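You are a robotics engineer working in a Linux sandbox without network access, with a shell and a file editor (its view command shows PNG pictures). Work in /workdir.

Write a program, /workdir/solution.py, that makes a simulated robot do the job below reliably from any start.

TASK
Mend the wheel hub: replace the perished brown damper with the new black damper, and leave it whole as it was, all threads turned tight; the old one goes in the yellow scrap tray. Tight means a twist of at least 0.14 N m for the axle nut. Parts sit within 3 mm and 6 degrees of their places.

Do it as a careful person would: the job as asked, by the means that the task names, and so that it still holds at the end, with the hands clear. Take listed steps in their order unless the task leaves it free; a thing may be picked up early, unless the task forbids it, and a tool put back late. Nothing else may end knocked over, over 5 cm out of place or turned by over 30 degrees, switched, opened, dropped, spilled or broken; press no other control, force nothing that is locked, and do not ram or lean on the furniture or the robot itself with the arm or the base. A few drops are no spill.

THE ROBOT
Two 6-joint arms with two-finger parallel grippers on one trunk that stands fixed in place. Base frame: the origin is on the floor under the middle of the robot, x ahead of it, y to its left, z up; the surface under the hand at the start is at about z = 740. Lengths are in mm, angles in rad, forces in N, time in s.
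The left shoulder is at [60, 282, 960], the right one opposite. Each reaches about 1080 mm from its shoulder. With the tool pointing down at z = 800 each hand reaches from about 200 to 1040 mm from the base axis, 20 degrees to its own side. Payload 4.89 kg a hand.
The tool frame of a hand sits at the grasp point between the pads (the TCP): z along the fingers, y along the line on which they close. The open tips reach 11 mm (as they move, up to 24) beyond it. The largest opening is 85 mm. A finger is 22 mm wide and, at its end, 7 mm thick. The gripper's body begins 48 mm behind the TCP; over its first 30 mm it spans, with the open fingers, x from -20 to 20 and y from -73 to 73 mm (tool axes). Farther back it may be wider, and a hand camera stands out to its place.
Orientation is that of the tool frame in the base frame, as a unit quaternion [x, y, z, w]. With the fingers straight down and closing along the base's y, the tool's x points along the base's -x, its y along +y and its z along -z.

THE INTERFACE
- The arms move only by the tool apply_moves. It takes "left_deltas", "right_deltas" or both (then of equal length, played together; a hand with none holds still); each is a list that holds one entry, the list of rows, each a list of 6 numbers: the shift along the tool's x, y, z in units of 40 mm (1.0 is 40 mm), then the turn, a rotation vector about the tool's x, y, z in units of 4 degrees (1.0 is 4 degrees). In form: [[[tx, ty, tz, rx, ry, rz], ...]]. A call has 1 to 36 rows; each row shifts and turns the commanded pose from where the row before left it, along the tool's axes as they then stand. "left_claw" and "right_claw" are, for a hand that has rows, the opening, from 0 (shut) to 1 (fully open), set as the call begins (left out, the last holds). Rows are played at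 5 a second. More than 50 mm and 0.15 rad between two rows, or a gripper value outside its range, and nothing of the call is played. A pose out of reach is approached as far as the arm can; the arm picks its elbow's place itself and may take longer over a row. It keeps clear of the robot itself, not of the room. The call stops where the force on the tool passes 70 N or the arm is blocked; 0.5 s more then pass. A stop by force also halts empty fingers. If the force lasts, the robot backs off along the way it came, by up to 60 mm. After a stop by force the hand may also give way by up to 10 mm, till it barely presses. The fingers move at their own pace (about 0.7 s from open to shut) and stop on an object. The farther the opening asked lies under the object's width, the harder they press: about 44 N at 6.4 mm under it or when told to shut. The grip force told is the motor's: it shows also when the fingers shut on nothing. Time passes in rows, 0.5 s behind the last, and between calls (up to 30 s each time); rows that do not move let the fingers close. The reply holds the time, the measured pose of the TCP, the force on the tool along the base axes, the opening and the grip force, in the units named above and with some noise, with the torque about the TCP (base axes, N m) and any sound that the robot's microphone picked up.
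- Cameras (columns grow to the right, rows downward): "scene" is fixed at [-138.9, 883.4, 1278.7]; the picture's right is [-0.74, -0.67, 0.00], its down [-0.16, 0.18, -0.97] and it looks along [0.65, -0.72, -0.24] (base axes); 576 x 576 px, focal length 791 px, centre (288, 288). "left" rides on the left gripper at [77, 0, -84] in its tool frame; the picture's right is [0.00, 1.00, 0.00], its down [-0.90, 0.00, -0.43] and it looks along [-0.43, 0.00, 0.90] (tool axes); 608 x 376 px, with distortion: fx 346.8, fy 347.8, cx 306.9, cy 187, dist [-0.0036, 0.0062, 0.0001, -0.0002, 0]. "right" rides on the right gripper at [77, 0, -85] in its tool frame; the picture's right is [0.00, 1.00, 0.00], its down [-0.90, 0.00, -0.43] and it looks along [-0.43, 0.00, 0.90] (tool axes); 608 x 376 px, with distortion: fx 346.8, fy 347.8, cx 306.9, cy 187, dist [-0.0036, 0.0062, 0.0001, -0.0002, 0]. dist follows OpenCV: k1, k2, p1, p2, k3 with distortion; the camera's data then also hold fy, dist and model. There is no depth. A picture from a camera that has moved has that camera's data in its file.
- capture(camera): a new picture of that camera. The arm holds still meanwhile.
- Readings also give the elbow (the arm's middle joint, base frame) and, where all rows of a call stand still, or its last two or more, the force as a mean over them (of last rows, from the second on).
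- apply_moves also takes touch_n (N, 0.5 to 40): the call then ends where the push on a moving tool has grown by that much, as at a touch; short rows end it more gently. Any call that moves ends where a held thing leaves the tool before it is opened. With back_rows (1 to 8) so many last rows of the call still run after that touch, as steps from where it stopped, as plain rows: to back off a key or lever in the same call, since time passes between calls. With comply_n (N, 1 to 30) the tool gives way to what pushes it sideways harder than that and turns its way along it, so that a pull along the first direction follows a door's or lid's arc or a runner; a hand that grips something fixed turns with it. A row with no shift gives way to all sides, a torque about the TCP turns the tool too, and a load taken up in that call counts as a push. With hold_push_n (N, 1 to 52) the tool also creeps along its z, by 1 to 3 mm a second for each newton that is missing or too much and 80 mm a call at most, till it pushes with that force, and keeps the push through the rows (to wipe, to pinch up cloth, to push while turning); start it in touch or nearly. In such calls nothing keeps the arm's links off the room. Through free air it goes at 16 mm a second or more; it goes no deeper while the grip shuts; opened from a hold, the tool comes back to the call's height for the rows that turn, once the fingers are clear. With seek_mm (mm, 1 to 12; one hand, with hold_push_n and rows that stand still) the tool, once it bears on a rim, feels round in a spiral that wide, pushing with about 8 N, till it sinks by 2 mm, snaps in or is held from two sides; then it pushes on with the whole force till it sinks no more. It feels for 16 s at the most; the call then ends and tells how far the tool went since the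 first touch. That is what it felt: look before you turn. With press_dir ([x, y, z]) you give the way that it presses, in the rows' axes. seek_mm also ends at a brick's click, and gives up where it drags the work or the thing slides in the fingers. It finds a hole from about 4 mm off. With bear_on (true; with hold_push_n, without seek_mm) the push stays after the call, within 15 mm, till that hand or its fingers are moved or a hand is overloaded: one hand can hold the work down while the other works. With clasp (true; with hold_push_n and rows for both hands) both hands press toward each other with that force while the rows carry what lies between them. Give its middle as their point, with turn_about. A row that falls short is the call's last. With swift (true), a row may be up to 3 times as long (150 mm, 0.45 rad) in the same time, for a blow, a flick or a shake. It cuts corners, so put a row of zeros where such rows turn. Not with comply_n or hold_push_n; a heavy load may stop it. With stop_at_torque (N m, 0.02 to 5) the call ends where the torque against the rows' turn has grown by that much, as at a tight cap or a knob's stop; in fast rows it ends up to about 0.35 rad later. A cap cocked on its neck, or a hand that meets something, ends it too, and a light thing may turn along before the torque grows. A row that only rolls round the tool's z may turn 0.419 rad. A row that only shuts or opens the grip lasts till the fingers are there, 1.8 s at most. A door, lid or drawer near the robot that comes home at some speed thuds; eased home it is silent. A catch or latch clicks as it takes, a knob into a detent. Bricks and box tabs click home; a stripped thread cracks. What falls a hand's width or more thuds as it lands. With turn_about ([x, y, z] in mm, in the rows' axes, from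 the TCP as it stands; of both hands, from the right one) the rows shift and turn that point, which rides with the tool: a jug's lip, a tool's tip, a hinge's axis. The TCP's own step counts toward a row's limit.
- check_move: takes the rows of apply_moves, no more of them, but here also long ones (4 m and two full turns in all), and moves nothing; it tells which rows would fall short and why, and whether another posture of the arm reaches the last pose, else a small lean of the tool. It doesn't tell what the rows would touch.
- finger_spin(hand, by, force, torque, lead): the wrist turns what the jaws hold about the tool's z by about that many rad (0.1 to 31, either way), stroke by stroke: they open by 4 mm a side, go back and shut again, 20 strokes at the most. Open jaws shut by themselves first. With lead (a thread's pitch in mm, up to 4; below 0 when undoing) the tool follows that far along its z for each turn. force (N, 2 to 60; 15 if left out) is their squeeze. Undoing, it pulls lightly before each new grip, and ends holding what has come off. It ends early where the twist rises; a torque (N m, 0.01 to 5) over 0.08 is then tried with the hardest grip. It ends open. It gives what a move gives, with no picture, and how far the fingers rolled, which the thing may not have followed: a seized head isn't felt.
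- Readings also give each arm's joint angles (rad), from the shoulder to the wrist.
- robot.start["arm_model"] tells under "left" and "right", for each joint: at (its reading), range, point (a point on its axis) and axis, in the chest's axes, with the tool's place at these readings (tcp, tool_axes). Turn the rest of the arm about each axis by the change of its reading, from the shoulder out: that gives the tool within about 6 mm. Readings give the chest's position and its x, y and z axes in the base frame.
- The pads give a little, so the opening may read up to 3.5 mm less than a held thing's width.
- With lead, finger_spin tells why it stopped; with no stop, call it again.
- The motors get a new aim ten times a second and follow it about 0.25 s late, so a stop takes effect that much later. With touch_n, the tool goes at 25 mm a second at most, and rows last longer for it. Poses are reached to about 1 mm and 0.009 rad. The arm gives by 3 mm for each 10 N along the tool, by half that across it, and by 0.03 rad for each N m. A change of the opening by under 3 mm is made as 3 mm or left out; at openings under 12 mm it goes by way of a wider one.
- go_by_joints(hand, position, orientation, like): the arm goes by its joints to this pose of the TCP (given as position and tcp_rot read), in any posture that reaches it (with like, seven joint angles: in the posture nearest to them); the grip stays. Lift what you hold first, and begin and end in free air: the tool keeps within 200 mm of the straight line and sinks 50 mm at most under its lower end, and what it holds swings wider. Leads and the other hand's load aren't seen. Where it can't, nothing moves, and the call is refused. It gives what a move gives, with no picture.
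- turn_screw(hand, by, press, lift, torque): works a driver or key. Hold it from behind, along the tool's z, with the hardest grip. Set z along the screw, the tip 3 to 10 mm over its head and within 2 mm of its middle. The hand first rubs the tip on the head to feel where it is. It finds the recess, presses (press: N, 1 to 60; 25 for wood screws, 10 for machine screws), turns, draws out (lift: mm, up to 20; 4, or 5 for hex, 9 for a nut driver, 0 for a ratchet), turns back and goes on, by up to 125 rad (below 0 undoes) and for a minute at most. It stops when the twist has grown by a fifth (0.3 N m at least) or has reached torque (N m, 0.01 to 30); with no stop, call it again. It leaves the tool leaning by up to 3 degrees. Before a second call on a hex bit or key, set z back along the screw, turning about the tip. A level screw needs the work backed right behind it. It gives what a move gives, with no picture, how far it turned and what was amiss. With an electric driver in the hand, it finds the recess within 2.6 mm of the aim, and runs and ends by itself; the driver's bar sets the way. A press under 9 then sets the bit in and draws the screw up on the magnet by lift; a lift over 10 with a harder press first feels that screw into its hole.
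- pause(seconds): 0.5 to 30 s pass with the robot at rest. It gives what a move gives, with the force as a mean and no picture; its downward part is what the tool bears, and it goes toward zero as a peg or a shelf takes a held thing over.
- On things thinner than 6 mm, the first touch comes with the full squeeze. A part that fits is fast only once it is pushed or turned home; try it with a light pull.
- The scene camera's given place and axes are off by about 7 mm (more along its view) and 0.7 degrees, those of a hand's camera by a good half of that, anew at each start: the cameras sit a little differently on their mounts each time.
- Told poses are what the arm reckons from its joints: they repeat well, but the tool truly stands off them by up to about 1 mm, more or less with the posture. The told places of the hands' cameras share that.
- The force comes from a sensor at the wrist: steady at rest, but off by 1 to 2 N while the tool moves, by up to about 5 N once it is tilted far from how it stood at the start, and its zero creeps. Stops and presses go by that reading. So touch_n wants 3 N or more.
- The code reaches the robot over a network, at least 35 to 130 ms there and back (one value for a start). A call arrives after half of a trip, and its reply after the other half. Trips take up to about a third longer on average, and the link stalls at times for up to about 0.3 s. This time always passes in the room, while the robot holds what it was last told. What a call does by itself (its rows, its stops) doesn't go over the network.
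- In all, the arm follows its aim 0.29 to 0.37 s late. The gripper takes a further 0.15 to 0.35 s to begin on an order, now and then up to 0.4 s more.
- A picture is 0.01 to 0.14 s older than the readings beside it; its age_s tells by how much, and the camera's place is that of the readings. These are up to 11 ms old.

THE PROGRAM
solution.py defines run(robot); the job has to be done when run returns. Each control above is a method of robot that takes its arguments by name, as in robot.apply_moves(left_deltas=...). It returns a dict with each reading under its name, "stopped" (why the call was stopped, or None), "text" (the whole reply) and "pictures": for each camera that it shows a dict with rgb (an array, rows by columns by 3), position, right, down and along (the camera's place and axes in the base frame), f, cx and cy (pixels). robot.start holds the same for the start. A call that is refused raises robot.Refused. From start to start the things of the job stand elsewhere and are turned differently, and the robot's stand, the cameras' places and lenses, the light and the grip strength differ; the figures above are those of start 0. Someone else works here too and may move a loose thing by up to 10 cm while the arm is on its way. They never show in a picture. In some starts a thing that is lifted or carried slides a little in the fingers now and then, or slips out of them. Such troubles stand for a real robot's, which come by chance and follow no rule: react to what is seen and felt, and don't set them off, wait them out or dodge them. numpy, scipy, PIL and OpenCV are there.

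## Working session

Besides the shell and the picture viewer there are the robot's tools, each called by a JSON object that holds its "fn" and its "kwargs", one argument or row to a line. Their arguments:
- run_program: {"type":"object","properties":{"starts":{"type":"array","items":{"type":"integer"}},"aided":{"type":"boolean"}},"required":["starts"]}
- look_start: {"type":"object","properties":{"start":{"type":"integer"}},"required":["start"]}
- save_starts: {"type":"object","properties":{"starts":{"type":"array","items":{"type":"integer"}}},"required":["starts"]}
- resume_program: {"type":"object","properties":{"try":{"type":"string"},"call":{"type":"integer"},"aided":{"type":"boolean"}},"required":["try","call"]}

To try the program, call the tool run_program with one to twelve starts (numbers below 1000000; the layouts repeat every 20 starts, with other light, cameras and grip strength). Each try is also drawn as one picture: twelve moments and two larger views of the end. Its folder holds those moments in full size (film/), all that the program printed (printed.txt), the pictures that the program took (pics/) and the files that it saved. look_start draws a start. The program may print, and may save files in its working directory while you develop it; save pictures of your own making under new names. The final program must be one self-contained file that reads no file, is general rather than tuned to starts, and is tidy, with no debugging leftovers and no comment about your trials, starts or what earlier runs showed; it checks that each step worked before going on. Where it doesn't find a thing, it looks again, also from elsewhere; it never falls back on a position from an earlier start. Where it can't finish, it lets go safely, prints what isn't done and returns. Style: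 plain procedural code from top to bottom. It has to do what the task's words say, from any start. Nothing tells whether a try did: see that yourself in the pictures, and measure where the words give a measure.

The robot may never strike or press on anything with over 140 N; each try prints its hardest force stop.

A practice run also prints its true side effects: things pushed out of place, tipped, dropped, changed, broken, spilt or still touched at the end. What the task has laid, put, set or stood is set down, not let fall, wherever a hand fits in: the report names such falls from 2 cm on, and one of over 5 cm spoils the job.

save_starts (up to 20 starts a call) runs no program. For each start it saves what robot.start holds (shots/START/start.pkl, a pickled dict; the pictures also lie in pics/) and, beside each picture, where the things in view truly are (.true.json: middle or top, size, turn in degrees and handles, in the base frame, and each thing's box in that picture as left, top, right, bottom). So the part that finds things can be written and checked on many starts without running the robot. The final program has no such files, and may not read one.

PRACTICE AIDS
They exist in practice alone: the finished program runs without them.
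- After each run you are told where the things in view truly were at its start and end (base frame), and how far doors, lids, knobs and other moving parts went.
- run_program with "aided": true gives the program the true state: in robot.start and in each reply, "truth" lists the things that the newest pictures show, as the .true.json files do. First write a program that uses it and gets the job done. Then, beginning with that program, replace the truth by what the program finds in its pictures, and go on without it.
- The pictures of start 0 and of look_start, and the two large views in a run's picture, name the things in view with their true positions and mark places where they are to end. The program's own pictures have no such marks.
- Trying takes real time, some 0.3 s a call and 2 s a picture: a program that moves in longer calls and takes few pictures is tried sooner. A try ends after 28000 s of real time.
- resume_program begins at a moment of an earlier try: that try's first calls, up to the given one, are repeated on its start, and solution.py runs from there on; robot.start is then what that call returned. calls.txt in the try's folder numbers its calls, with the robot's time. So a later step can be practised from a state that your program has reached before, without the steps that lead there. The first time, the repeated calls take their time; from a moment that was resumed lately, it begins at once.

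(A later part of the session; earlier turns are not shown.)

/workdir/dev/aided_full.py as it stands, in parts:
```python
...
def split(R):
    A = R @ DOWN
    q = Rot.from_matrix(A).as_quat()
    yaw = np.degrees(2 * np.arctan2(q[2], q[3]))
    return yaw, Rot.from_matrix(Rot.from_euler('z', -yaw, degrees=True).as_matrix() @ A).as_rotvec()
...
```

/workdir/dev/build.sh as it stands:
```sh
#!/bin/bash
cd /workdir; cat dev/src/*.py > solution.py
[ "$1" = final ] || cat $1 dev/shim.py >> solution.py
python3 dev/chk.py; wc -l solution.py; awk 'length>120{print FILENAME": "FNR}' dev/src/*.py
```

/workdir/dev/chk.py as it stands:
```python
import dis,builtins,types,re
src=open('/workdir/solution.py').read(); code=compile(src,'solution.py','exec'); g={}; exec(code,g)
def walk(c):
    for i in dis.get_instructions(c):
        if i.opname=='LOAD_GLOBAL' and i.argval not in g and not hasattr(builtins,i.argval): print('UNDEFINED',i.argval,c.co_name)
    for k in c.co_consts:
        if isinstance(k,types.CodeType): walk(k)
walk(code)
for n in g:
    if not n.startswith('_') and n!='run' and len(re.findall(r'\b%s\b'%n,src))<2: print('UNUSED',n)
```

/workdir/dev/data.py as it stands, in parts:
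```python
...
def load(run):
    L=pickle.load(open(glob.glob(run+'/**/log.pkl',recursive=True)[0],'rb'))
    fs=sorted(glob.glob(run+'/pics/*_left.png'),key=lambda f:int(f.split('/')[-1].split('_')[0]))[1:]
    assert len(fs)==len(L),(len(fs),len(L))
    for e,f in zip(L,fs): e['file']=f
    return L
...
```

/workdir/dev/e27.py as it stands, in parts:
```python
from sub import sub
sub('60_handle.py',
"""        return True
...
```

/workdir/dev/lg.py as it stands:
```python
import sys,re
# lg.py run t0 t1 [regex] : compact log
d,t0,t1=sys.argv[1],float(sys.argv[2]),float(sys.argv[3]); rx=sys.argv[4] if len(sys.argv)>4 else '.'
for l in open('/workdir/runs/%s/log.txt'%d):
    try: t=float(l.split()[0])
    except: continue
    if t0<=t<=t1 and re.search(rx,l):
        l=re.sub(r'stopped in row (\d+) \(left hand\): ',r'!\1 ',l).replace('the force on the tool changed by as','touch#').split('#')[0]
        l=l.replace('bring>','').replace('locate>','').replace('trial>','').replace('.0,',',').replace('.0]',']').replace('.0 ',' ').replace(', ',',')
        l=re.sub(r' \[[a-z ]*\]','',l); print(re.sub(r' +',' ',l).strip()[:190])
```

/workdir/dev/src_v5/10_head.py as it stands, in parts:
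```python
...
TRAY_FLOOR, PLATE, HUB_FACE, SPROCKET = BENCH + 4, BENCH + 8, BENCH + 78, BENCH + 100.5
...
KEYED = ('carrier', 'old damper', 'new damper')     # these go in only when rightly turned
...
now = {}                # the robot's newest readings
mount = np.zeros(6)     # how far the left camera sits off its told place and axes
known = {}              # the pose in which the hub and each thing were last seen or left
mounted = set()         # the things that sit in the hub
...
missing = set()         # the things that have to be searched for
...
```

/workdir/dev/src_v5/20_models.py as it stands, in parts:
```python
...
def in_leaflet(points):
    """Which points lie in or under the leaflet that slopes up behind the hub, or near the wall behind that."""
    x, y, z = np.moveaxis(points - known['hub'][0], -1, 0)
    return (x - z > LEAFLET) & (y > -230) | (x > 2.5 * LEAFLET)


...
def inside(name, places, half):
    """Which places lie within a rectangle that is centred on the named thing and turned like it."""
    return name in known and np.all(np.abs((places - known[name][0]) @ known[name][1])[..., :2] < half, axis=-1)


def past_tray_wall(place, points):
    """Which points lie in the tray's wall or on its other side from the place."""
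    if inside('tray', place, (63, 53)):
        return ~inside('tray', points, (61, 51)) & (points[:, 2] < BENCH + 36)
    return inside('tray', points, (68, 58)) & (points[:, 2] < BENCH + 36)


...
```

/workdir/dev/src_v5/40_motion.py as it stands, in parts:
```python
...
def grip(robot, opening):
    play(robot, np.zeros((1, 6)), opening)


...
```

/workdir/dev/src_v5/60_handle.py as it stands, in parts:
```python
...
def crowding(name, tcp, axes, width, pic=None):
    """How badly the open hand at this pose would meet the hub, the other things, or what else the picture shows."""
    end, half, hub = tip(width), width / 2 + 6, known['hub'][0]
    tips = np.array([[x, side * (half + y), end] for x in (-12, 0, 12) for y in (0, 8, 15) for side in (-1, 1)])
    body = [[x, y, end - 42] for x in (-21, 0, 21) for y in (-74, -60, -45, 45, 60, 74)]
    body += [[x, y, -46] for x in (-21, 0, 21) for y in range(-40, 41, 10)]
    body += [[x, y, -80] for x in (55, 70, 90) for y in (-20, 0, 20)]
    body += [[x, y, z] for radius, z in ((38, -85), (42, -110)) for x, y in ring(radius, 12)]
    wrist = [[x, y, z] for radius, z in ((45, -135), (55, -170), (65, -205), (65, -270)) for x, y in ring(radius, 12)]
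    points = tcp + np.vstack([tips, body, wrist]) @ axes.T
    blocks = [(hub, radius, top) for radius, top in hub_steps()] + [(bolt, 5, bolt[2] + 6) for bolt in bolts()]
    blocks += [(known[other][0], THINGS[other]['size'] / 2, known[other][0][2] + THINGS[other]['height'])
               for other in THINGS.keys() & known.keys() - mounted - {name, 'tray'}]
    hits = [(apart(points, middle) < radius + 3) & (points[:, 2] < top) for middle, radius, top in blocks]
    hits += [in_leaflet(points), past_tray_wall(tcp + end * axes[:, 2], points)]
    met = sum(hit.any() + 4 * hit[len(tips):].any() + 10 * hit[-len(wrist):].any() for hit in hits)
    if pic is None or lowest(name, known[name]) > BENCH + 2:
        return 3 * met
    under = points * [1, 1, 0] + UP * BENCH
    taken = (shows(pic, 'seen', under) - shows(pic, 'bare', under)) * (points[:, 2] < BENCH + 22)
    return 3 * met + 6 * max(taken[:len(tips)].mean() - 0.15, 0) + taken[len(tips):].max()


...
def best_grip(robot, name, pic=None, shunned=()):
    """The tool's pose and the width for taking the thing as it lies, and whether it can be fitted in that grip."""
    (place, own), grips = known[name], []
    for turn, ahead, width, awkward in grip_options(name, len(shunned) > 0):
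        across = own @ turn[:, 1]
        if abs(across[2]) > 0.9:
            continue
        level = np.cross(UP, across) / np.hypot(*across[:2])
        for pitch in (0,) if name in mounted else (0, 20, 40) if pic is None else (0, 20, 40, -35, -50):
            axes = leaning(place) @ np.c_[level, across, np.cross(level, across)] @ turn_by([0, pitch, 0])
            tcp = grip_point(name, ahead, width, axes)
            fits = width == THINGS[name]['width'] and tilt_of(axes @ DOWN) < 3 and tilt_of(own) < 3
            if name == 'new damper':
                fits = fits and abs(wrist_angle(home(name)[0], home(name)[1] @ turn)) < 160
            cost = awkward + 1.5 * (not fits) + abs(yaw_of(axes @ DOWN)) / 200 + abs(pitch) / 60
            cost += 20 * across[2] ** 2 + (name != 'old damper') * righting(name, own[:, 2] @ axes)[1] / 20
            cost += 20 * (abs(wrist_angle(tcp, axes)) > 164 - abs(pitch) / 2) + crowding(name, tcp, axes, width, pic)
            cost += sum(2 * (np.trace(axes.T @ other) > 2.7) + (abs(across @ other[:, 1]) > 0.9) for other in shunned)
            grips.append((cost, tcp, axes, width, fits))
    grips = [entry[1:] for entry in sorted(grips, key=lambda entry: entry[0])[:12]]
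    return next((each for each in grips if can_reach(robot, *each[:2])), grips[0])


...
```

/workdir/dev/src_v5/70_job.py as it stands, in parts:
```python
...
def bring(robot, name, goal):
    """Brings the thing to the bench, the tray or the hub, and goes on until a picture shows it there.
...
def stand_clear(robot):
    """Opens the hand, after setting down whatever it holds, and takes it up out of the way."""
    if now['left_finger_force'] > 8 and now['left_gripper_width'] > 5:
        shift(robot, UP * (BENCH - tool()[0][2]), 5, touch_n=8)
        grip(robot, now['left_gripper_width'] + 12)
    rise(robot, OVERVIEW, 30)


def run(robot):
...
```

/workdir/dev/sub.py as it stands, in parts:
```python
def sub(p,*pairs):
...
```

```bash
cd /workdir; python3 - <<'E'
import pickle,numpy as np
L=pickle.load(open('runs/033_start409/log.pkl','rb'))
e=[x for x in L if x['name']=='washer' and 'spacer' in x['mounted'] and 'pocket' in x['known']][0]
print(e['tag'],e['mounted'],e['mount'])
s="# ---- practice only\ndef run(robot):\n    now.update(robot.start)\n    mount[:]=%s\n    mounted.update(%r)\n"%(e['mount'].tolist(),e['mounted'])
for k,(p,a) in e['known'].items():
    s+="    known[%r]=np.array(%s),np.array(%s)\n"%(k,p.tolist(),a.tolist()); print(k,p.round(1))
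s+="    missing.add('washer')\n    bring(robot,'washer','hub')\n    stand_clear(robot)\n"
open('dev/x_r409.py','w').write(s)
E
dev/build.sh dev/x_r409.py
```

```text
bring>locate>look_closely washer {'carrier', 'cover', 'new damper', 'spacer'} [ 4.40362531 -1.94674534  0.55945618 -0.24076823  0.3573045  -0.07830718]
hub [787.4   5.4 740. ]
nut [743.9 171.2 740. ]
washer [809.8 164.9 740. ]
spacer [787.4   5.4 873. ]
cover [787.4   5.4 861. ]
carrier [787.4   5.4 811. ]
new damper [787.6 -32.6 802. ]
tray [ 794.  -180.3  740. ]
pocket [787.6 -32.6 802. ]
old damper [ 796.3 -181.9  744. ]
1420 solution.py
```

{"fn": "resume_program", "kwargs": {
  "try": "031_start409",
  "call": 310,
  "aided": true
}}

```text
start 409: the program ran to its end; ended at 544 s after 103 calls; force stops 0; side effects: none; picture: runs/034_start409/film.png
truly, at the start (base frame, mm): black damper middle [591.0, -185.0, 753.0], turned 173.0 degrees; black damper middle [749.0, 5.0, 815.0], turned -180.0 degrees; sprocket carrier middle [787.0, 5.0, 836.0], turned -90.0 degrees; dust cover middle [787.0, 5.0, 867.0], turned -90.0 degrees; axle spacer middle [787.0, 5.0, 882.0], turned -90.0 degrees; thick washer middle [787.0, 5.0, 893.0], turned -90.0 degrees; axle nut middle [787.0, 5.0, 900.0], turned -90.0 degrees; perished brown damper middle [787.0, -33.0, 815.0], turned -90.0 degrees; hub scrap top [795.0, -181.0, 744.0], turned 44.0 degrees; ribbed board middle [647.0, 205.0, 748.0], turned -90.0 degrees
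truly, at the end (base frame, mm): black damper middle [787.0, -33.0, 815.0], turned -90.0 degrees; black damper middle [749.0, 5.0, 815.0], turned -180.0 degrees; sprocket carrier middle [787.0, 4.0, 836.0], turned -90.0 degrees; dust cover middle [788.0, 5.0, 867.0], turned -90.0 degrees; axle spacer middle [787.0, 4.0, 882.0], turned -90.0 degrees; thick washer middle [787.0, 4.0, 893.0], turned -85.0 degrees; axle nut middle [743.0, 171.0, 745.0], turned 30.0 degrees; perished brown damper middle [797.0, -182.0, 757.0], turned 137.0 degrees; hub scrap top [795.0, -181.0, 744.0], turned 44.0 degrees; leaflet middle [1009.0, 92.0, 873.0], turned -88.0 degrees; yellow scrap tray middle [795.0, -181.0, 757.0], turned 44.0 degrees; ribbed board middle [647.0, 205.0, 748.0], turned -90.0 degrees
t 543.8
```

```bash
cd /workdir; python3 dev/lg.py 034_start409 400 600 'take|seen_at' | cut -c1-150; grep -m2 -n "stopped" runs/034_start409/log.txt | cut -c1-420; python3 - <<'E'
import json,glob
for s in sorted(glob.glob('/workdir/shots/*'),key=lambda s:int(s.split('/')[-1]))[:20]:
    hub=None;L=[]
    for f in glob.glob(s+'/**/*.true.json',recursive=True):
        d=json.load(open(f)); d=d if isinstance(d,list) else d.get('things',d)
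        for t in d:
            if t['name']=='axle nut': hub=t['centre']
            if t['name']=='leaflet': L.append(t)
    for t in L:
        if hub and abs(t['centre'][1]-hub[1])<300: print(s.split('/')[-1],hub[:2],[round(a-b) for a,b in zip(t['centre'],hub)],t.get('size'),t.get('yaw'),t.get('foot_top_z')); break
E
```

```text
420.5 seen_at washer 0.79 [881.5 121.3 740. ] y0 t0 T[881,120] z740 y-89 t0 (0.0s)
424.3 seen_at washer 0.84 [881. 120.3 740. ] y0 t0 T[881,120] z740 y-89 t0 (0.0s)
425.6 take>hover>travel>move p[882. 120.6 832.9] y15 w42.4 g0 F[-0.8,-0.1,0.7] Mz0.01 T[881,120] z740 y-89 t0
426.9 take>move p[881.3 120.1 777.2] y15 w42.4 g0 F[-0.2,-0.1,1.2] Mz0.01 T[881,120] z740 y-89 t0
428.3 take>aim>move p[881. 119.6 770.1] y15 w42 g0 F[-0.5,0.4,1.6] Mz0.01 T[881,120] z740 y-89 t0 !1 touch
429.2 take>shift p[880.9 119.4 770.9] y15 w42.4 g0 F[-0.5,-0.3,1] Mz0.00 T[881,120] z740 y-89 t0
431.6 seen_at washer 0.84 [881.8 120. 740. ] y-0 t0 T[881,120] z740 y-89 t0 (0.0s)
433.2 take>hover>travel>rise>shift p[881.5 120.1 961. ] y15 w42.4 g0 F[0,0.1,0.6] Mz-0.01 T[881,120] z740 y-89 t0
438.6 take>hover>travel>move p[881.3 120.1 960.8] y-165 w42.4 g0 F[0.1,0.7,0.5] Mz0.00 T[881,120] z740 y-89 t0
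439.9 take>hover>travel>move p[882.1 119.5 834. ] y-165 w42.4 g0 F[0.1,-0.1,1.1] Mz0.00 T[881,120] z740 y-89 t0
441.2 take>move p[881.5 120. 776. ] y-165 w42 g0 F[0,-0.3,1.2] Mz0.00 T[881,120] z740 y-89 t0
442.5 take>aim>move p[881.8 120.1 769.2] y-165 w42.4 g0 F[0.2,-0.2,1.1] Mz0.00 T[881,120] z740 y-89 t0 !1 touch
443.4 take>shift p[882.1 120. 771.2] y-165 w42.4 g0 F[-0.2,-0.3,0.6] Mz-0.01 T[881,120] z740 y-89 t0
452.9 seen_at washer 0.84 [881.1 120.2 740. ] y0 t0 T[881,120] z740 y-89 t0 (0.0s)
454.5 take>move p[881.7 120.7 776.3] y15 w42 g0 F[-0.4,0.1,0.7] Mz0.00 T[881,120] z740 y-89 t0
455.9 take>aim>move p[881.5 119.6 770. ] y15 w42 g0 F[-0.4,1.4,2.5] Mz-0.02 T[881,120] z740 y-89 t0 !1 touch
456.8 take>shift p[881.3 119.3 770.8] y15 w42.4 g0 F[-0.3,0.4,0.8] Mz-0.01 T[881,120] z740 y-89 t0
459 seen_at washer 0.84 [881.2 119.9 740. ] y0 t0 T[881,120] z740 y-89 t0 (0.0s)
460.7 take>hover>travel>rise>shift p[880.7 120.5 960. ] y15 w42.4 g0 F[0,0.4,0.4] Mz-0.01 T[881,120] z740 y-89 t0
466 take>hover>travel>move p[881.1 120.4 960.5] y-165 w42.4 g0 F[0.4,0.1,0.6] Mz-0.02 T[881,120] z740 y-89 t0
467.3 take>hover>travel>move p[881.9 119.9 834.8] y-165 w42.4 g0 F[-0.2,-0.6,0.6] Mz-0.01 T[881,120] z740 y-89 t0
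468.6 take>move p[880.5 120.2 775.4] y-165 w42 g0 F[0.1,-0.5,1.2] Mz0.02 T[881,120] z740 y-89 t0
469.9 take>aim>move p[880.8 119.8 770. ] y-165 w42 g0 F[-0.1,1,2.8] Mz-0.01 T[881,120] z740 y-89 t0 !1 touch
470.9 take>shift p[880.9 119.7 770.6] y-165 w42.4 g0 F[-0.6,0.3,1.2] Mz-0.02 T[881,120] z740 y-89 t0
480.5 seen_at washer 0.84 [881.2 120.1 740. ] y0 t0 T[881,120] z740 y-89 t0 (0.0s)
482.2 take>move p[881. 120.2 775.5] y15 w42 g0 F[-0.1,0.2,1.5] Mz0.00 T[881,120] z740 y-89 t0
483.5 take>aim>move p[881.2 119.9 770. ] y15 w42 g0 F[-0.4,1.3,2.9] Mz-0.01 T[881,120] z740 y-89 t0 !1 touch
484.4 take>shift p[881.3 119.5 770.8] y15 w42.4 g0 F[0.1,0.8,0.5] Mz-0.01 T[881,120] z740 y-89 t0
486.6 seen_at washer 0.84 [881.5 119.8 740. ] y-0 t0 T[881,120] z740 y-89 t0 (0.0s)
488.3 take>hover>travel>rise>shift p[881.4 120.9 960.3] y14 w42.4 g0 F[0.4,-0.7,1.1] Mz-0.01 T[881,120] z740 y-89 t0
493.6 take>hover>travel>move p[881.8 120.9 960.1] y-165 w42.4 g0 F[0.1,-0.1,0.8] Mz-0.01 T[881,120] z740 y-89 t0
494.9 take>hover>travel>move p[881.1 119.6 834.8] y-165 w42.4 g0 F[-0.5,0,1.2] Mz-0.01 T[881,120] z740 y-89 t0
496.2 take>move p[881. 119.8 775.7] y-165 w42.4 g0 F[-0.5,-0.2,1.1] Mz0.01 T[881,120] z740 y-89 t0
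497.6 take>aim>move p[881.1 119.6 770. ] y-165 w42 g0 F[0.1,0.5,2.1] Mz0.00 T[881,120] z740 y-89 t0 !1 touch
498.5 take>shift p[881.8 120.2 770.9] y-165 w42.4 g0 F[-0.4,0.3,0.9] Mz0.01 T[881,120] z740 y-89 t0
508.1 seen_at washer 0.84 [880.8 120.3 740. ] y0 t0 T[881,120] z740 y-89 t0 (0.0s)
509.8 take>move p[880.8 120.7 775.6] y15 w42.4 g0 F[-0.7,0.3,0.6] Mz0.01 T[881,120] z740 y-89 t0
511.1 take>aim>move p[881. 120.4 769.9] y15 w42 g0 F[-0.3,0.9,2.6] Mz-0.02 T[881,120] z740 y-89 t0 !1 touch
512 take>shift p[880.9 120.3 770.8] y15 w42.4 g0 F[0.5,0.2,0.7] Mz-0.01 T[881,120] z740 y-89 t0
514.2 seen_at washer 0.83 [881.6 120.1 740. ] y0 t0 T[881,120] z740 y-89 t0 (0.0s)
515.9 take>hover>travel>rise>shift p[880.7 119.7 959.7] y15 w42.4 g0 F[0,0.5,0.3] Mz-0.01 T[881,120] z740 y-89 t0
517.8 take>hover>travel>move p[881.9 120.2 960.3] y60 w42.4 g0 F[-0.5,-0.1,0.9] Mz0.00 T[881,120] z740 y-89 t0
519.1 take>hover>travel>move p[881.7 119.9 834.4] y60 w42.4 g0 F[0.6,0.5,0.9] Mz0.01 T[881,120] z740 y-89 t0
520.4 take>move p[882. 120.5 776.2] y60 w42.4 g0 F[0.2,0.3,1.1] Mz0.01 T[881,120] z740 y-89 t0
521.6 take>aim>move p[881. 119.5 764.4] y60 w42.4 g0 F[-2.4,-0.3,4.6] Mz-0.04 T[881,120] z740 y-89 t0
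522.5 take>aim>move p[881.8 120.7 764.1] y60 w42 g0 F[-0.6,-0.2,1.2] Mz0.00 T[881,120] z740 y-89 t0
523.5 take>aim>move p[881.8 120.8 764.2] y60 w42 g0 F[-0.5,0.4,1.6] Mz0.00 T[881,120] z740 y-89 t0
523.5 PIC 10 take washer
525.4 take>shift p[881.6 120.4 763.4] y60 w42 g0 F[0,0.6,1.1] Mz0.01 T[881,120] z740 y-89 t0 !6 touch
527.4 take>grip p[882.3 120. 763.9] y60 w28.9 g21 F[0.3,0.6,1.4] Mz-0.01 T[882,119] z740 y-86 t0
542.1 seen_at washer 0.83 [787.3 5. 891. ] y-0 t0 T[787,4] z891 y-85 t0 (0.0s)
13: 428.3 bring>take>aim>move [washer] p[881.  119.6 770.1] y15 w42.0 g0 F[-0.5, 0.4, 1.6] Mz0.01 T[881.0, 120.0] z740.0 y-89 t0 stopped in row 1 (left hand): the force on the tool changed by as much as was asked; the commanded pose now lies on the row's line, as far along as the tool got
23: 442.5 bring>take>aim>move [washer] p[881.8 120.1 769.2] y-165 w42.4 g0 F[0.2, -0.2, 1.1] Mz0.00 T[881.0, 120.0] z740.0 y-89 t0 stopped in row 1 (left hand): the force on the tool changed by as much as was asked; the commanded pose now lies on the row's line, as far along as the tool got
1 [487.0, 205.0] [235, 71, -27] [420.0, 193.0, 265.0] -89.0 [740.0, 1005.0]
2 [437.0, 305.0] [234, 31, -27] [420.0, 193.0, 265.0] -90.0 [740.0, 1005.0]
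3 [537.0, 255.0] [220, 115, -27] [420.0, 193.0, 265.0] -91.0 [740.0, 1005.0]
8 [437.0, 205.0] [225, 120, -27] [420.0, 193.0, 265.0] -91.0 [740.0, 1005.0]
11 [487.0, 305.0] [217, 54, -27] [420.0, 193.0, 265.0] -93.0 [740.0, 1005.0]
17 [487.0, 305.0] [207, 130, -27] [420.0, 193.0, 265.0] -90.0 [740.0, 1005.0]
```

View /workdir/runs/034_start409/film.png

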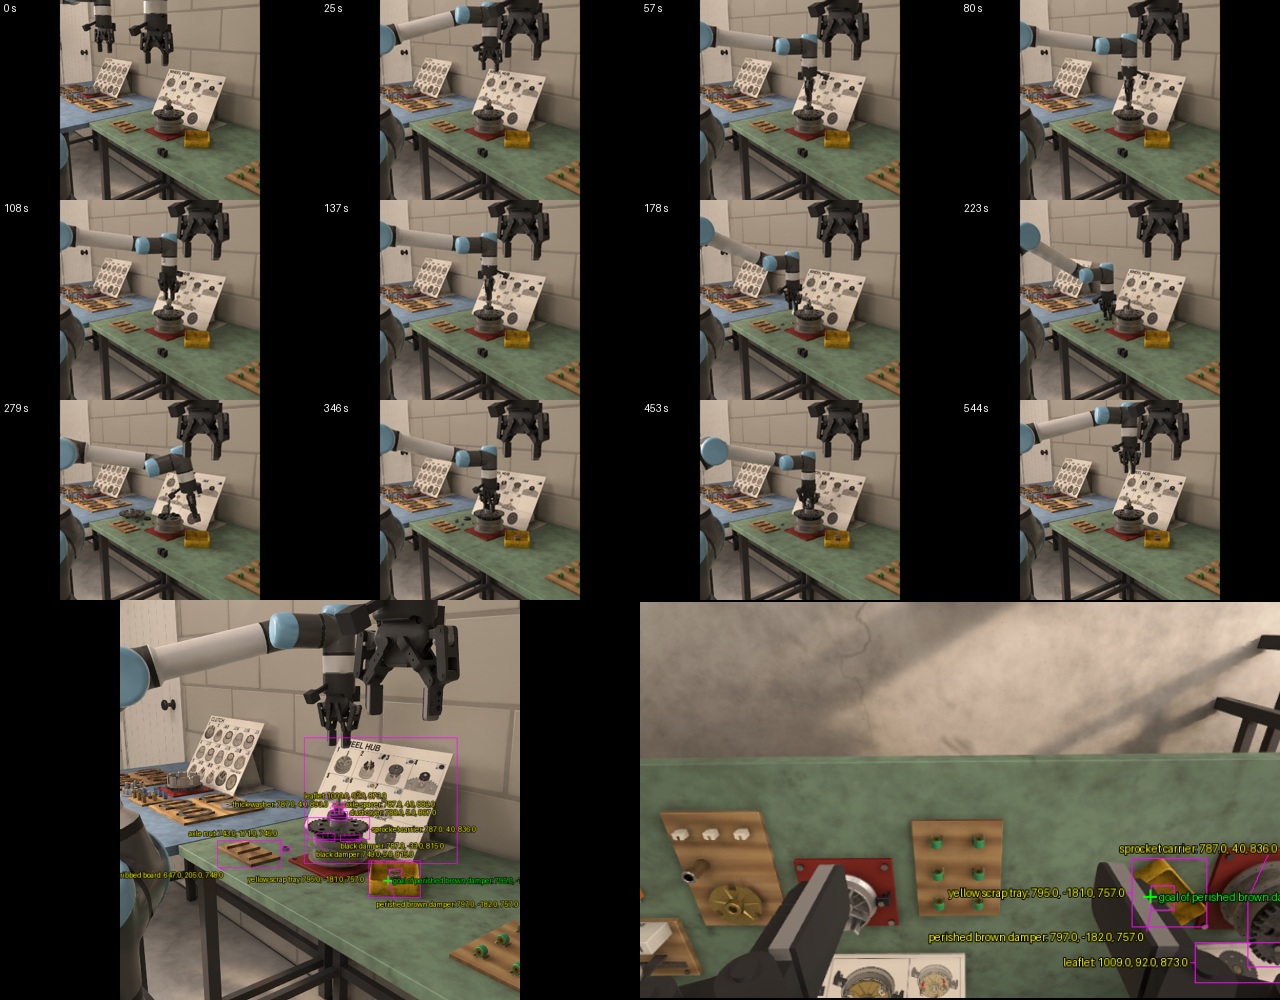

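```bash
cd /workdir/dev; cat > e28.py <<'E'
from sub import sub
sub('60_handle.py',
"""    hits += [in_leaflet(points), past_tray_wall(tcp + end * axes[:, 2], points)]
""",
"""    hits += [in_leaflet(points), past_tray_wall(tcp + end * axes[:, 2], points)]
    hits += [inside('hub', points, (91, 91)) & (points[:, 2] < PLATE - 2)]
""",
"""            grips.append((cost, tcp, axes, width, fits))
""",
"""            cost += 6 * (name not in KEYED) * sum(np.abs(np.diag(axes.T @ other)).min() > 0.99 for other in shunned)
            grips.append((cost, tcp, axes, width, fits))
""",
'''    """The tool's pose and the width for taking the thing as it lies, and whether it can be fitted in that grip."""
''',
'''    """The tool's pose and the width for taking the thing as it lies, and whether it can be fitted in that grip.

    Grips like the shunned ones count as worse, above all those that put the fingers in the very same places."""
''')
E
python3 e28.py; cd ..; dev/build.sh dev/x_r409.py; cat dev/x_slip2.py
```

```text
1424 solution.py
# ---- practice only: let the carrier go on its sideways leg
_move=move; _RNG={}
def move(robot, place, axes, step=45, **options):
    f=sys._getframe(1)
    if f.f_code.co_name=='carry' and _RNG.get('arm'):
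        rng=_RNG.setdefault('r',np.random.default_rng(int(np.asarray(robot.start['pictures']['left']['rgb']).sum())))
        n,held=f.f_locals['name'],f.f_locals['held']
        if apart(place,tool()[0])>100:
            _RNG['arm']=0
            rows=rows_to(place,axes,step,8); k=rng.integers(1,8)
            if play(robot,rows[:k]):
                play(robot,[[0]*6]*3,held['width']+12); p=tool()[0]; overview(robot,p)
                _EV.append('%.0f DROP %s %s #%d %s'%(now['t'],n[:3],(p-known['hub'][0]).round().astype(int).tolist(),len(_LOG)-1,_tr(n)))
            return False
    return _move(robot,place,axes,step,**options)
def run(robot):
    now.update(robot.start); missing.add('new damper')
    shift(robot, [430, -520, 1180] - tool('right')[0], hand='right'); find_hub(robot)
    for name in STACK:
        _RNG['arm']=name=='carrier'; bring(robot,name,'bench')
```

{"fn": "resume_program", "kwargs": {
  "try": "031_start409",
  "call": 310,
  "aided": true
}}

```text
start 409: the program ran to its end; ended at 486 s after 49 calls; force stops 0; side effects: none; picture: runs/035_start409/film.png
truly, at the start (base frame, mm): black damper middle [591.0, -185.0, 753.0], turned 173.0 degrees; black damper middle [749.0, 5.0, 815.0], turned -180.0 degrees; sprocket carrier middle [787.0, 5.0, 836.0], turned -90.0 degrees; dust cover middle [787.0, 5.0, 867.0], turned -90.0 degrees; axle spacer middle [787.0, 5.0, 882.0], turned -90.0 degrees; thick washer middle [787.0, 5.0, 893.0], turned -90.0 degrees; axle nut middle [787.0, 5.0, 900.0], turned -90.0 degrees; perished brown damper middle [787.0, -33.0, 815.0], turned -90.0 degrees; hub scrap top [795.0, -181.0, 744.0], turned 44.0 degrees; ribbed board middle [647.0, 205.0, 748.0], turned -90.0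 degrees
truly, at the end (base frame, mm): black damper middle [787.0, -33.0, 815.0], turned -90.0 degrees; black damper middle [749.0, 5.0, 815.0], turned -180.0 degrees; sprocket carrier middle [787.0, 4.0, 836.0], turned -90.0 degrees; dust cover middle [788.0, 5.0, 867.0], turned -90.0 degrees; axle spacer middle [787.0, 5.0, 882.0], turned -90.0 degrees; thick washer middle [787.0, 4.0, 893.0], turned 73.0 degrees; axle nut middle [743.0, 171.0, 745.0], turned 30.0 degrees; perished brown damper middle [797.0, -182.0, 757.0], turned 137.0 degrees; hub scrap top [795.0, -181.0, 744.0], turned 44.0 degrees; leaflet middle [1005.0, 92.0, 873.0], turned -87.0 degrees; yellow scrap tray middle [795.0, -181.0, 757.0], turned 44.0 degrees; ribbed board middle [647.0, 205.0, 748.0], turned -90.0 degrees
t 485.8
```

```bash
cd /workdir; python3 dev/lg.py 035_start409 400 600 'take>(aim|grip)' | cut -c1-150
```

```text
440.4 take>aim>move p[882.2 120.4 765.7] y-165 w41.6 g0 F[0.9,0.2,0.2] Mz0.00 T[881,120] z740 y-89 t0
442.4 take>grip p[882.2 120.6 765.8] y-165 w28.9 g20 F[1,0.2,0] Mz-0.01 T[881,120] z740 y-89 t0
466.7 take>aim>move p[ 663.2 -169.5 764.3] y-0 w41.6 g0 F[-0.6,0,0.5] Mz0.01 T[663,-170] z740 y74 t0
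471.2 take>grip p[ 663.5 -169.3 763.5] y-0 w28.9 g21 F[-0.1,0.5,3.9] Mz-0.01 T[663,-169] z740 y73 t0
```

```bash
cd /workdir; cat dev/x_slip.py; dev/build.sh dev/x_slip.py
```

```text
# ---- practice only: let things go on the way and go on with the job
_move=move; _RNG={}
_P={'nut':.16,'washer':.06,'spacer':.25,'cover':.12,'carrier':.0,'old damper':.15,'new damper':.25}
def move(robot, place, axes, step=45, **options):
    f=sys._getframe(1)
    if f.f_code.co_name=='carry':
        rng=_RNG.setdefault('r',np.random.default_rng(int(np.asarray(robot.start['pictures']['left']['rgb']).sum())))
        n,held=f.f_locals['name'],f.f_locals['held']
        if held['fits'] and _RNG.get(n,0)<2 and place[2]>tool()[0][2]-5 and rng.random()<2*_P[n]*(.2 if apart(place,known['hub'][0])+apart(tool()[0],known['hub'][0])<9 else 1):
            _RNG[n]=_RNG.get(n,0)+1
            rows=rows_to(place,axes,step,8); k=rng.integers(1,len(rows)+1)
            if play(robot,rows[:k]):
                play(robot,(rows[k:k+2] if place[2]<tool()[0][2]+5 else [])+[[0]*6]*2,held['width']+12)
                _EV.append('%.0f DROP %s %s'%(now['t'],n[:3],(tool()[0]-known['hub'][0]).round().astype(int).tolist()))
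            return False
    return _move(robot,place,axes,step,**options)
1422 solution.py
```

{"fn": "run_program", "kwargs": {
  "starts": [220,223,226,229,232,235],
  "aided": true
}}

```text
start 220: the program ran to its end; ended at 1091 s after 675 calls; force stops 0; side effects: none; picture: runs/036_start220/film.png
truly, at the start (base frame, mm): black damper middle [596.0, -42.0, 753.0], turned 70.0 degrees; sprocket carrier middle [737.0, 55.0, 836.0], turned -90.0 degrees; dust cover middle [737.0, 55.0, 867.0], turned -90.0 degrees; axle spacer middle [737.0, 55.0, 882.0], turned -90.0 degrees; thick washer middle [737.0, 55.0, 893.0], turned -90.0 degrees; axle nut middle [737.0, 55.0, 900.0], turned -90.0 degrees; hub scrap top [698.0, -185.0, 744.0], turned -19.0 degrees; ribbed board middle [597.0, 255.0, 748.0], turned -90.0 degrees; yellow scrap tray middle [698.0, -185.0, 757.0], turned -19.0 degrees
truly, at the end (base frame, mm): sprocket carrier middle [736.0, 55.0, 836.0], turned -90.0 degrees; dust cover middle [737.0, 54.0, 867.0], turned -90.0 degrees; axle spacer middle [737.0, 55.0, 882.0], turned 18.0 degrees; thick washer middle [737.0, 55.0, 893.0], turned -92.0 degrees; axle nut middle [737.0, 55.0, 900.0], turned 22.0 degrees; perished brown damper middle [700.0, -174.0, 756.0], turned -110.0 degrees; hub scrap top [698.0, -186.0, 744.0], turned -19.0 degrees; leaflet middle [954.0, 77.0, 873.0], turned -93.0 degrees; yellow scrap tray middle [698.0, -186.0, 757.0], turned -19.0 degrees; ribbed board middle [597.0, 255.0, 748.0], turned -90.0 degrees
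The nut has slipped out of the fingers.
The washer has slipped out of the fingers.
The old damper has slipped out of the fingers.
The new damper has slipped out of the fingers.
The new damper has slipped out of the fingers.
The spacer has slipped out of the fingers.
The spacer has slipped out of the fingers.
The nut bears a twist of 0.24 N m.
The hub is mended.
t 1090.8 140 DROP nut [-42, 155, 210]; 172 DROP was [22, 160, 208]; 283 DROP old [1, -46, 128]; 458 DROP new [1, -45, 141]; 496 DROP new [-85, -120, 141]; 746 DROP spa [-23, 112, 214]; 850 DROP spa [-161, -145, 119]; twist 0.24

start 223: the program ran to its end; ended at 1166 s after 697 calls; force stops 0; side effects: hub scrap was pushed out of place; picture: runs/036_start223/film.png
truly, at the start (base frame, mm): black damper middle [373.0, 115.0, 753.0], turned 30.0 degrees; sprocket carrier middle [537.0, 255.0, 836.0], turned -90.0 degrees; dust cover middle [537.0, 255.0, 867.0], turned -90.0 degrees; axle spacer middle [537.0, 255.0, 882.0], turned -90.0 degrees; thick washer middle [537.0, 255.0, 893.0], turned -90.0 degrees; axle nut middle [537.0, 255.0, 900.0], turned -90.0 degrees; hub scrap top [577.0, 5.0, 744.0], turned -90.0 degrees
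truly, at the end (base frame, mm): sprocket carrier middle [537.0, 256.0, 836.0], turned -90.0 degrees; dust cover middle [537.0, 255.0, 867.0], turned -91.0 degrees; axle spacer middle [537.0, 255.0, 882.0], turned -96.0 degrees; thick washer middle [537.0, 255.0, 893.0], turned -92.0 degrees; axle nut middle [537.0, 255.0, 900.0], turned -128.0 degrees; perished brown damper middle [627.0, 52.0, 756.0], turned -137.0 degrees; hub scrap top [622.0, 49.0, 744.0], turned -49.0 degrees; leaflet middle [757.0, 370.0, 873.0], turned -91.0 degrees; yellow scrap tray middle [622.0, 49.0, 757.0], turned -49.0 degrees; ribbed board middle [397.0, 455.0, 748.0], turned -90.0 degrees; white slide middle [402.0, -635.0, 757.0], turned 0.0 degrees
The nut has slipped out of the fingers.
The spacer has slipped out of the fingers.
The old damper has slipped out of the fingers.
The old damper has slipped out of the fingers.
The new damper has slipped out of the fingers.
The new damper has slipped out of the fingers.
The cover has slipped out of the fingers.
The cover has slipped out of the fingers.
The nut has slipped out of the fingers.
The nut bears a twist of 0.23 N m.
The hub is mended.
t 1166.2 154 DROP nut [-19, 67, 212]; 236 DROP spa [-45, 222, 213]; 326 DROP old [0, -46, 142]; 372 DROP old [28, -222, 140]; 639 DROP new [-158, -136, 124]; 732 DROP new [-87, -149, 142]; 867 DROP cov [35, 227, 192]; 894 DROP cov [1, 0, 210]; 974 DROP nut [-45, 164, 156]; twist 0.23

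start 226: the program ran to its end; ended at 895 s after 557 calls; force stops 0; side effects: none; picture: runs/036_start226/film.png
truly, at the start (base frame, mm): black damper middle [574.0, -162.0, 753.0], turned -153.0 degrees; sprocket carrier middle [637.0, 55.0, 836.0], turned -90.0 degrees; dust cover middle [637.0, 55.0, 867.0], turned -90.0 degrees; axle spacer middle [637.0, 55.0, 882.0], turned -90.0 degrees; thick washer middle [637.0, 55.0, 893.0], turned -90.0 degrees; axle nut middle [637.0, 55.0, 900.0], turned -90.0 degrees; hub scrap top [452.0, -49.0, 744.0], turned -86.0 degrees; ribbed board middle [497.0, 255.0, 748.0], turned -90.0 degrees; leaflet middle [872.0, 164.0, 873.0], turned -91.0 degrees
truly, at the end (base frame, mm): sprocket carrier middle [637.0, 55.0, 836.0], turned -91.0 degrees; dust cover middle [637.0, 55.0, 867.0], turned -99.0 degrees; axle spacer middle [637.0, 55.0, 882.0], turned -4.0 degrees; thick washer middle [637.0, 55.0, 893.0], turned -96.0 degrees; axle nut middle [637.0, 55.0, 900.0], turned 22.0 degrees; perished brown damper middle [443.0, -54.0, 757.0], turned 175.0 degrees; hub scrap top [452.0, -49.0, 744.0], turned -86.0 degrees; leaflet middle [872.0, 164.0, 873.0], turned -91.0 degrees; yellow scrap tray middle [452.0, -49.0, 757.0], turned -86.0 degrees; ribbed board middle [497.0, 255.0, 748.0], turned -90.0 degrees; green roller middle [522.0, -520.0, 758.0], turned -90.0 degrees; green roller middle [522.0, -450.0, 758.0], turned -90.0 degrees
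The washer has slipped out of the fingers.
The old damper has slipped out of the fingers.
The carrier has slipped out of the fingers.
The spacer has slipped out of the fingers.
The spacer has slipped out of the fingers.
The washer has slipped out of the fingers.
The nut has slipped out of the fingers.
The nut has slipped out of the fingers.
The nut bears a twist of 0.25 N m.
The hub is mended.
t 895.3 307 DROP old [0, -46, 140]; 427 SLIP carrier [  0.   2. 195.] T[637.0, 55.0] z811.0 y-91 t0; 500 DROP spa [-11, 55, 212]; 528 DROP spa [12, 117, 82]; 585 DROP was [23, 159, 152]; 633 DROP nut [-44, 164, 155]; 716 DROP nut [-126, -240, 100]; twist 0.25

start 229: the program ran to its end; ended at 1925 s after 1044 calls; force stops 0; side effects: hub damper on the floor; picture: runs/036_start229/film.png
truly, at the start (base frame, mm): black damper middle [591.0, -185.0, 753.0], turned 173.0 degrees; sprocket carrier middle [787.0, 5.0, 836.0], turned -90.0 degrees; dust cover middle [787.0, 5.0, 867.0], turned -90.0 degrees; axle spacer middle [787.0, 5.0, 882.0], turned -90.0 degrees; thick washer middle [787.0, 5.0, 893.0], turned -90.0 degrees; axle nut middle [787.0, 5.0, 900.0], turned -90.0 degrees; hub scrap top [795.0, -181.0, 744.0], turned 44.0 degrees; green roller middle [672.0, -500.0, 758.0], turned -90.0 degrees; ribbed board middle [647.0, 205.0, 748.0], turned -90.0 degrees; green roller middle [737.0, -500.0, 758.0], turned -90.0 degrees; green roller middle [672.0, -570.0, 758.0], turned -90.0 degrees; green roller middle [802.0, -500.0, 758.0], turned -90.0 degrees; roller board middle [737.0, -535.0, 746.0], turned -90.0 degrees; green roller middle [737.0, -570.0, 758.0], turned -90.0 degrees
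truly, at the end (base frame, mm): black damper middle [825.0, 5.0, 815.0], turned 0.0 degrees; black damper middle [749.0, 6.0, 815.0], turned 180.0 degrees; sprocket carrier middle [776.0, 322.0, 765.0], turned -90.0 degrees; dust cover middle [663.0, -159.0, 746.0], turned -1.0 degrees; axle spacer middle [742.0, 226.0, 749.0], turned -90.0 degrees; thick washer middle [808.0, 165.0, 742.0], turned -90.0 degrees; axle nut middle [754.0, 131.0, 745.0], turned 67.0 degrees; perished brown damper middle [796.0, -183.0, 757.0], turned 136.0 degrees; hub scrap top [795.0, -181.0, 744.0], turned 44.0 degrees; steel plate middle [706.0, 625.0, 758.0], turned -75.0 degrees; webbed pressure plate middle [858.0, 625.0, 760.0], turned -70.0 degrees; steel plate board middle [782.0, 695.0, 748.0], turned -90.0 degrees; ribbed board middle [647.0, 205.0, 748.0], turned -90.0 degrees; steel plate middle [706.0, 766.0, 758.0], turned -85.0 degrees; steel plate middle [858.0, 766.0, 758.0], turned -65.0 degrees
The nut has slipped out of the fingers.
The cover has slipped out of the fingers.
The new damper has slipped out of the fingers.
Stopped: the new damper was not found. Not done: fit the new damper, fit the carrier, fit the cover, fit the spacer, fit the washer, fit the nut, tighten the nut.
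t 1924.7 147 DROP nut [-37, 136, 212]; 229 DROP cov [12, 86, 210]; 379 DROP new [-204, -189, 141]

start 232: the program ran to its end; ended at 886 s after 589 calls; force stops 0; side effects: none; picture: runs/036_start232/film.png
truly, at the start (base frame, mm): black damper middle [365.0, 121.0, 753.0], turned -37.0 degrees; sprocket carrier middle [537.0, 305.0, 836.0], turned -90.0 degrees; dust cover middle [537.0, 305.0, 867.0], turned -90.0 degrees; axle spacer middle [537.0, 305.0, 882.0], turned -90.0 degrees; thick washer middle [537.0, 305.0, 893.0], turned -90.0 degrees; axle nut middle [537.0, 305.0, 900.0], turned -90.0 degrees; hub scrap top [514.0, 95.0, 744.0], turned -87.0 degrees; yellow scrap tray middle [514.0, 95.0, 757.0], turned -87.0 degrees; green roller middle [487.0, -200.0, 758.0], turned -90.0 degrees; green roller middle [422.0, -200.0, 758.0], turned -90.0 degrees; green roller middle [552.0, -200.0, 758.0], turned -90.0 degrees; roller board middle [487.0, -235.0, 746.0], turned -90.0 degrees; green roller middle [487.0, -270.0, 758.0], turned -90.0 degrees; green roller middle [422.0, -270.0, 758.0], turned -90.0 degrees; green roller middle [552.0, -270.0, 758.0], turned -90.0 degrees
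truly, at the end (base frame, mm): sprocket carrier middle [537.0, 304.0, 836.0], turned -90.0 degrees; dust cover middle [537.0, 305.0, 867.0], turned -91.0 degrees; axle spacer middle [538.0, 305.0, 882.0], turned -144.0 degrees; thick washer middle [537.0, 304.0, 893.0], turned -125.0 degrees; axle nut middle [537.0, 305.0, 900.0], turned -165.0 degrees; perished brown damper middle [514.0, 95.0, 756.0], turned -176.0 degrees; hub scrap top [514.0, 94.0, 744.0], turned -87.0 degrees; leaflet middle [768.0, 375.0, 873.0], turned -92.0 degrees; yellow scrap tray middle [514.0, 94.0, 757.0], turned -87.0 degrees; ribbed board middle [397.0, 505.0, 748.0], turned -90.0 degrees; white slide middle [402.0, -585.0, 757.0], turned 0.0 degrees; white slide middle [402.0, -635.0, 757.0], turned 0.0 degrees
The nut has slipped out of the fingers.
The spacer has slipped out of the fingers.
The spacer has slipped out of the fingers.
The cover has slipped out of the fingers.
The old damper has slipped out of the fingers.
The carrier has slipped out of the fingers.
The washer has slipped out of the fingers.
The nut has slipped out of the fingers.
The nut bears a twist of 0.23 N m.
The hub is mended.
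t 886.3 146 DROP nut [-23, 82, 212]; 198 DROP spa [-17, 83, 212]; 216 DROP spa [-17, 59, 161]; 259 DROP cov [22, 142, 210]; 407 DROP old [-32, -210, 141]; 505 SLIP carrier [-10. 313. 160.] T[527.0, 628.0] z740.0 y-90 t0; 611 SLIP washer [  8.  65. 209.] T[550.0, 412.0] z740.0 y-125 t0; 724 DROP nut [-26, 125, 119]; twist 0.23

start 235: the program ran to its end; ended at 859 s after 549 calls; force stops 0; side effects: hub damper old was dropped, not set down; picture: runs/036_start235/film.png
truly, at the start (base frame, mm): black damper middle [460.0, 45.0, 753.0], turned 94.0 degrees; sprocket carrier middle [587.0, 205.0, 836.0], turned -90.0 degrees; dust cover middle [587.0, 205.0, 867.0], turned -90.0 degrees; axle spacer middle [587.0, 205.0, 882.0], turned -90.0 degrees; thick washer middle [587.0, 205.0, 893.0], turned -90.0 degrees; axle nut middle [587.0, 205.0, 900.0], turned -90.0 degrees; hub scrap top [627.0, -45.0, 744.0], turned -90.0 degrees; yellow scrap tray middle [627.0, -45.0, 757.0], turned -90.0 degrees; green roller middle [537.0, -300.0, 758.0], turned -90.0 degrees; green roller middle [602.0, -300.0, 758.0], turned -90.0 degrees; green roller middle [472.0, -300.0, 758.0], turned -90.0 degrees; ribbed board middle [447.0, 405.0, 748.0], turned -90.0 degrees; roller board middle [537.0, -335.0, 746.0], turned -90.0 degrees; green roller middle [537.0, -370.0, 758.0], turned -90.0 degrees; green roller middle [602.0, -370.0, 758.0], turned -90.0 degrees; green roller middle [472.0, -370.0, 758.0], turned -90.0 degrees
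truly, at the end (base frame, mm): sprocket carrier middle [588.0, 205.0, 836.0], turned -90.0 degrees; dust cover middle [588.0, 205.0, 867.0], turned -90.0 degrees; axle spacer middle [587.0, 206.0, 882.0], turned -95.0 degrees; thick washer middle [587.0, 205.0, 893.0], turned -91.0 degrees; axle nut middle [587.0, 205.0, 900.0], turned -45.0 degrees; perished brown damper middle [637.0, -3.0, 756.0], turned -110.0 degrees; hub scrap top [627.0, -44.0, 744.0], turned -90.0 degrees; leaflet middle [808.0, 322.0, 873.0], turned -91.0 degrees; ribbed board middle [447.0, 405.0, 748.0], turned -90.0 degrees; yellow scrap tray middle [627.0, -44.0, 757.0], turned -90.0 degrees; green roller middle [472.0, -370.0, 758.0], turned -90.0 degrees
The nut has slipped out of the fingers.
The washer has slipped out of the fingers.
The spacer has slipped out of the fingers.
The old damper has slipped out of the fingers.
The old damper stays as it fell into the tray: the fingers cannot get at it.
The new damper has slipped out of the fingers.
The new damper has slipped out of the fingers.
The spacer has slipped out of the fingers.
The nut bears a twist of 0.25 N m.
The hub is mended.
t 858.9 144 DROP nut [-14, 51, 212]; 210 SLIP washer [ 20. 147. 208.] T[651.0, 327.0] z740.0 y-93 t180; 242 DROP spa [-40, 194, 212]; 328 DROP old [32, -250, 141]; 434 DROP new [-128, -152, 90]; 539 DROP new [-165, -146, 57]; 651 DROP spa [-37, 179, 138]; twist 0.25
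```

```bash
cd /workdir; dev/build.sh final
```

```text
1344 solution.py
```

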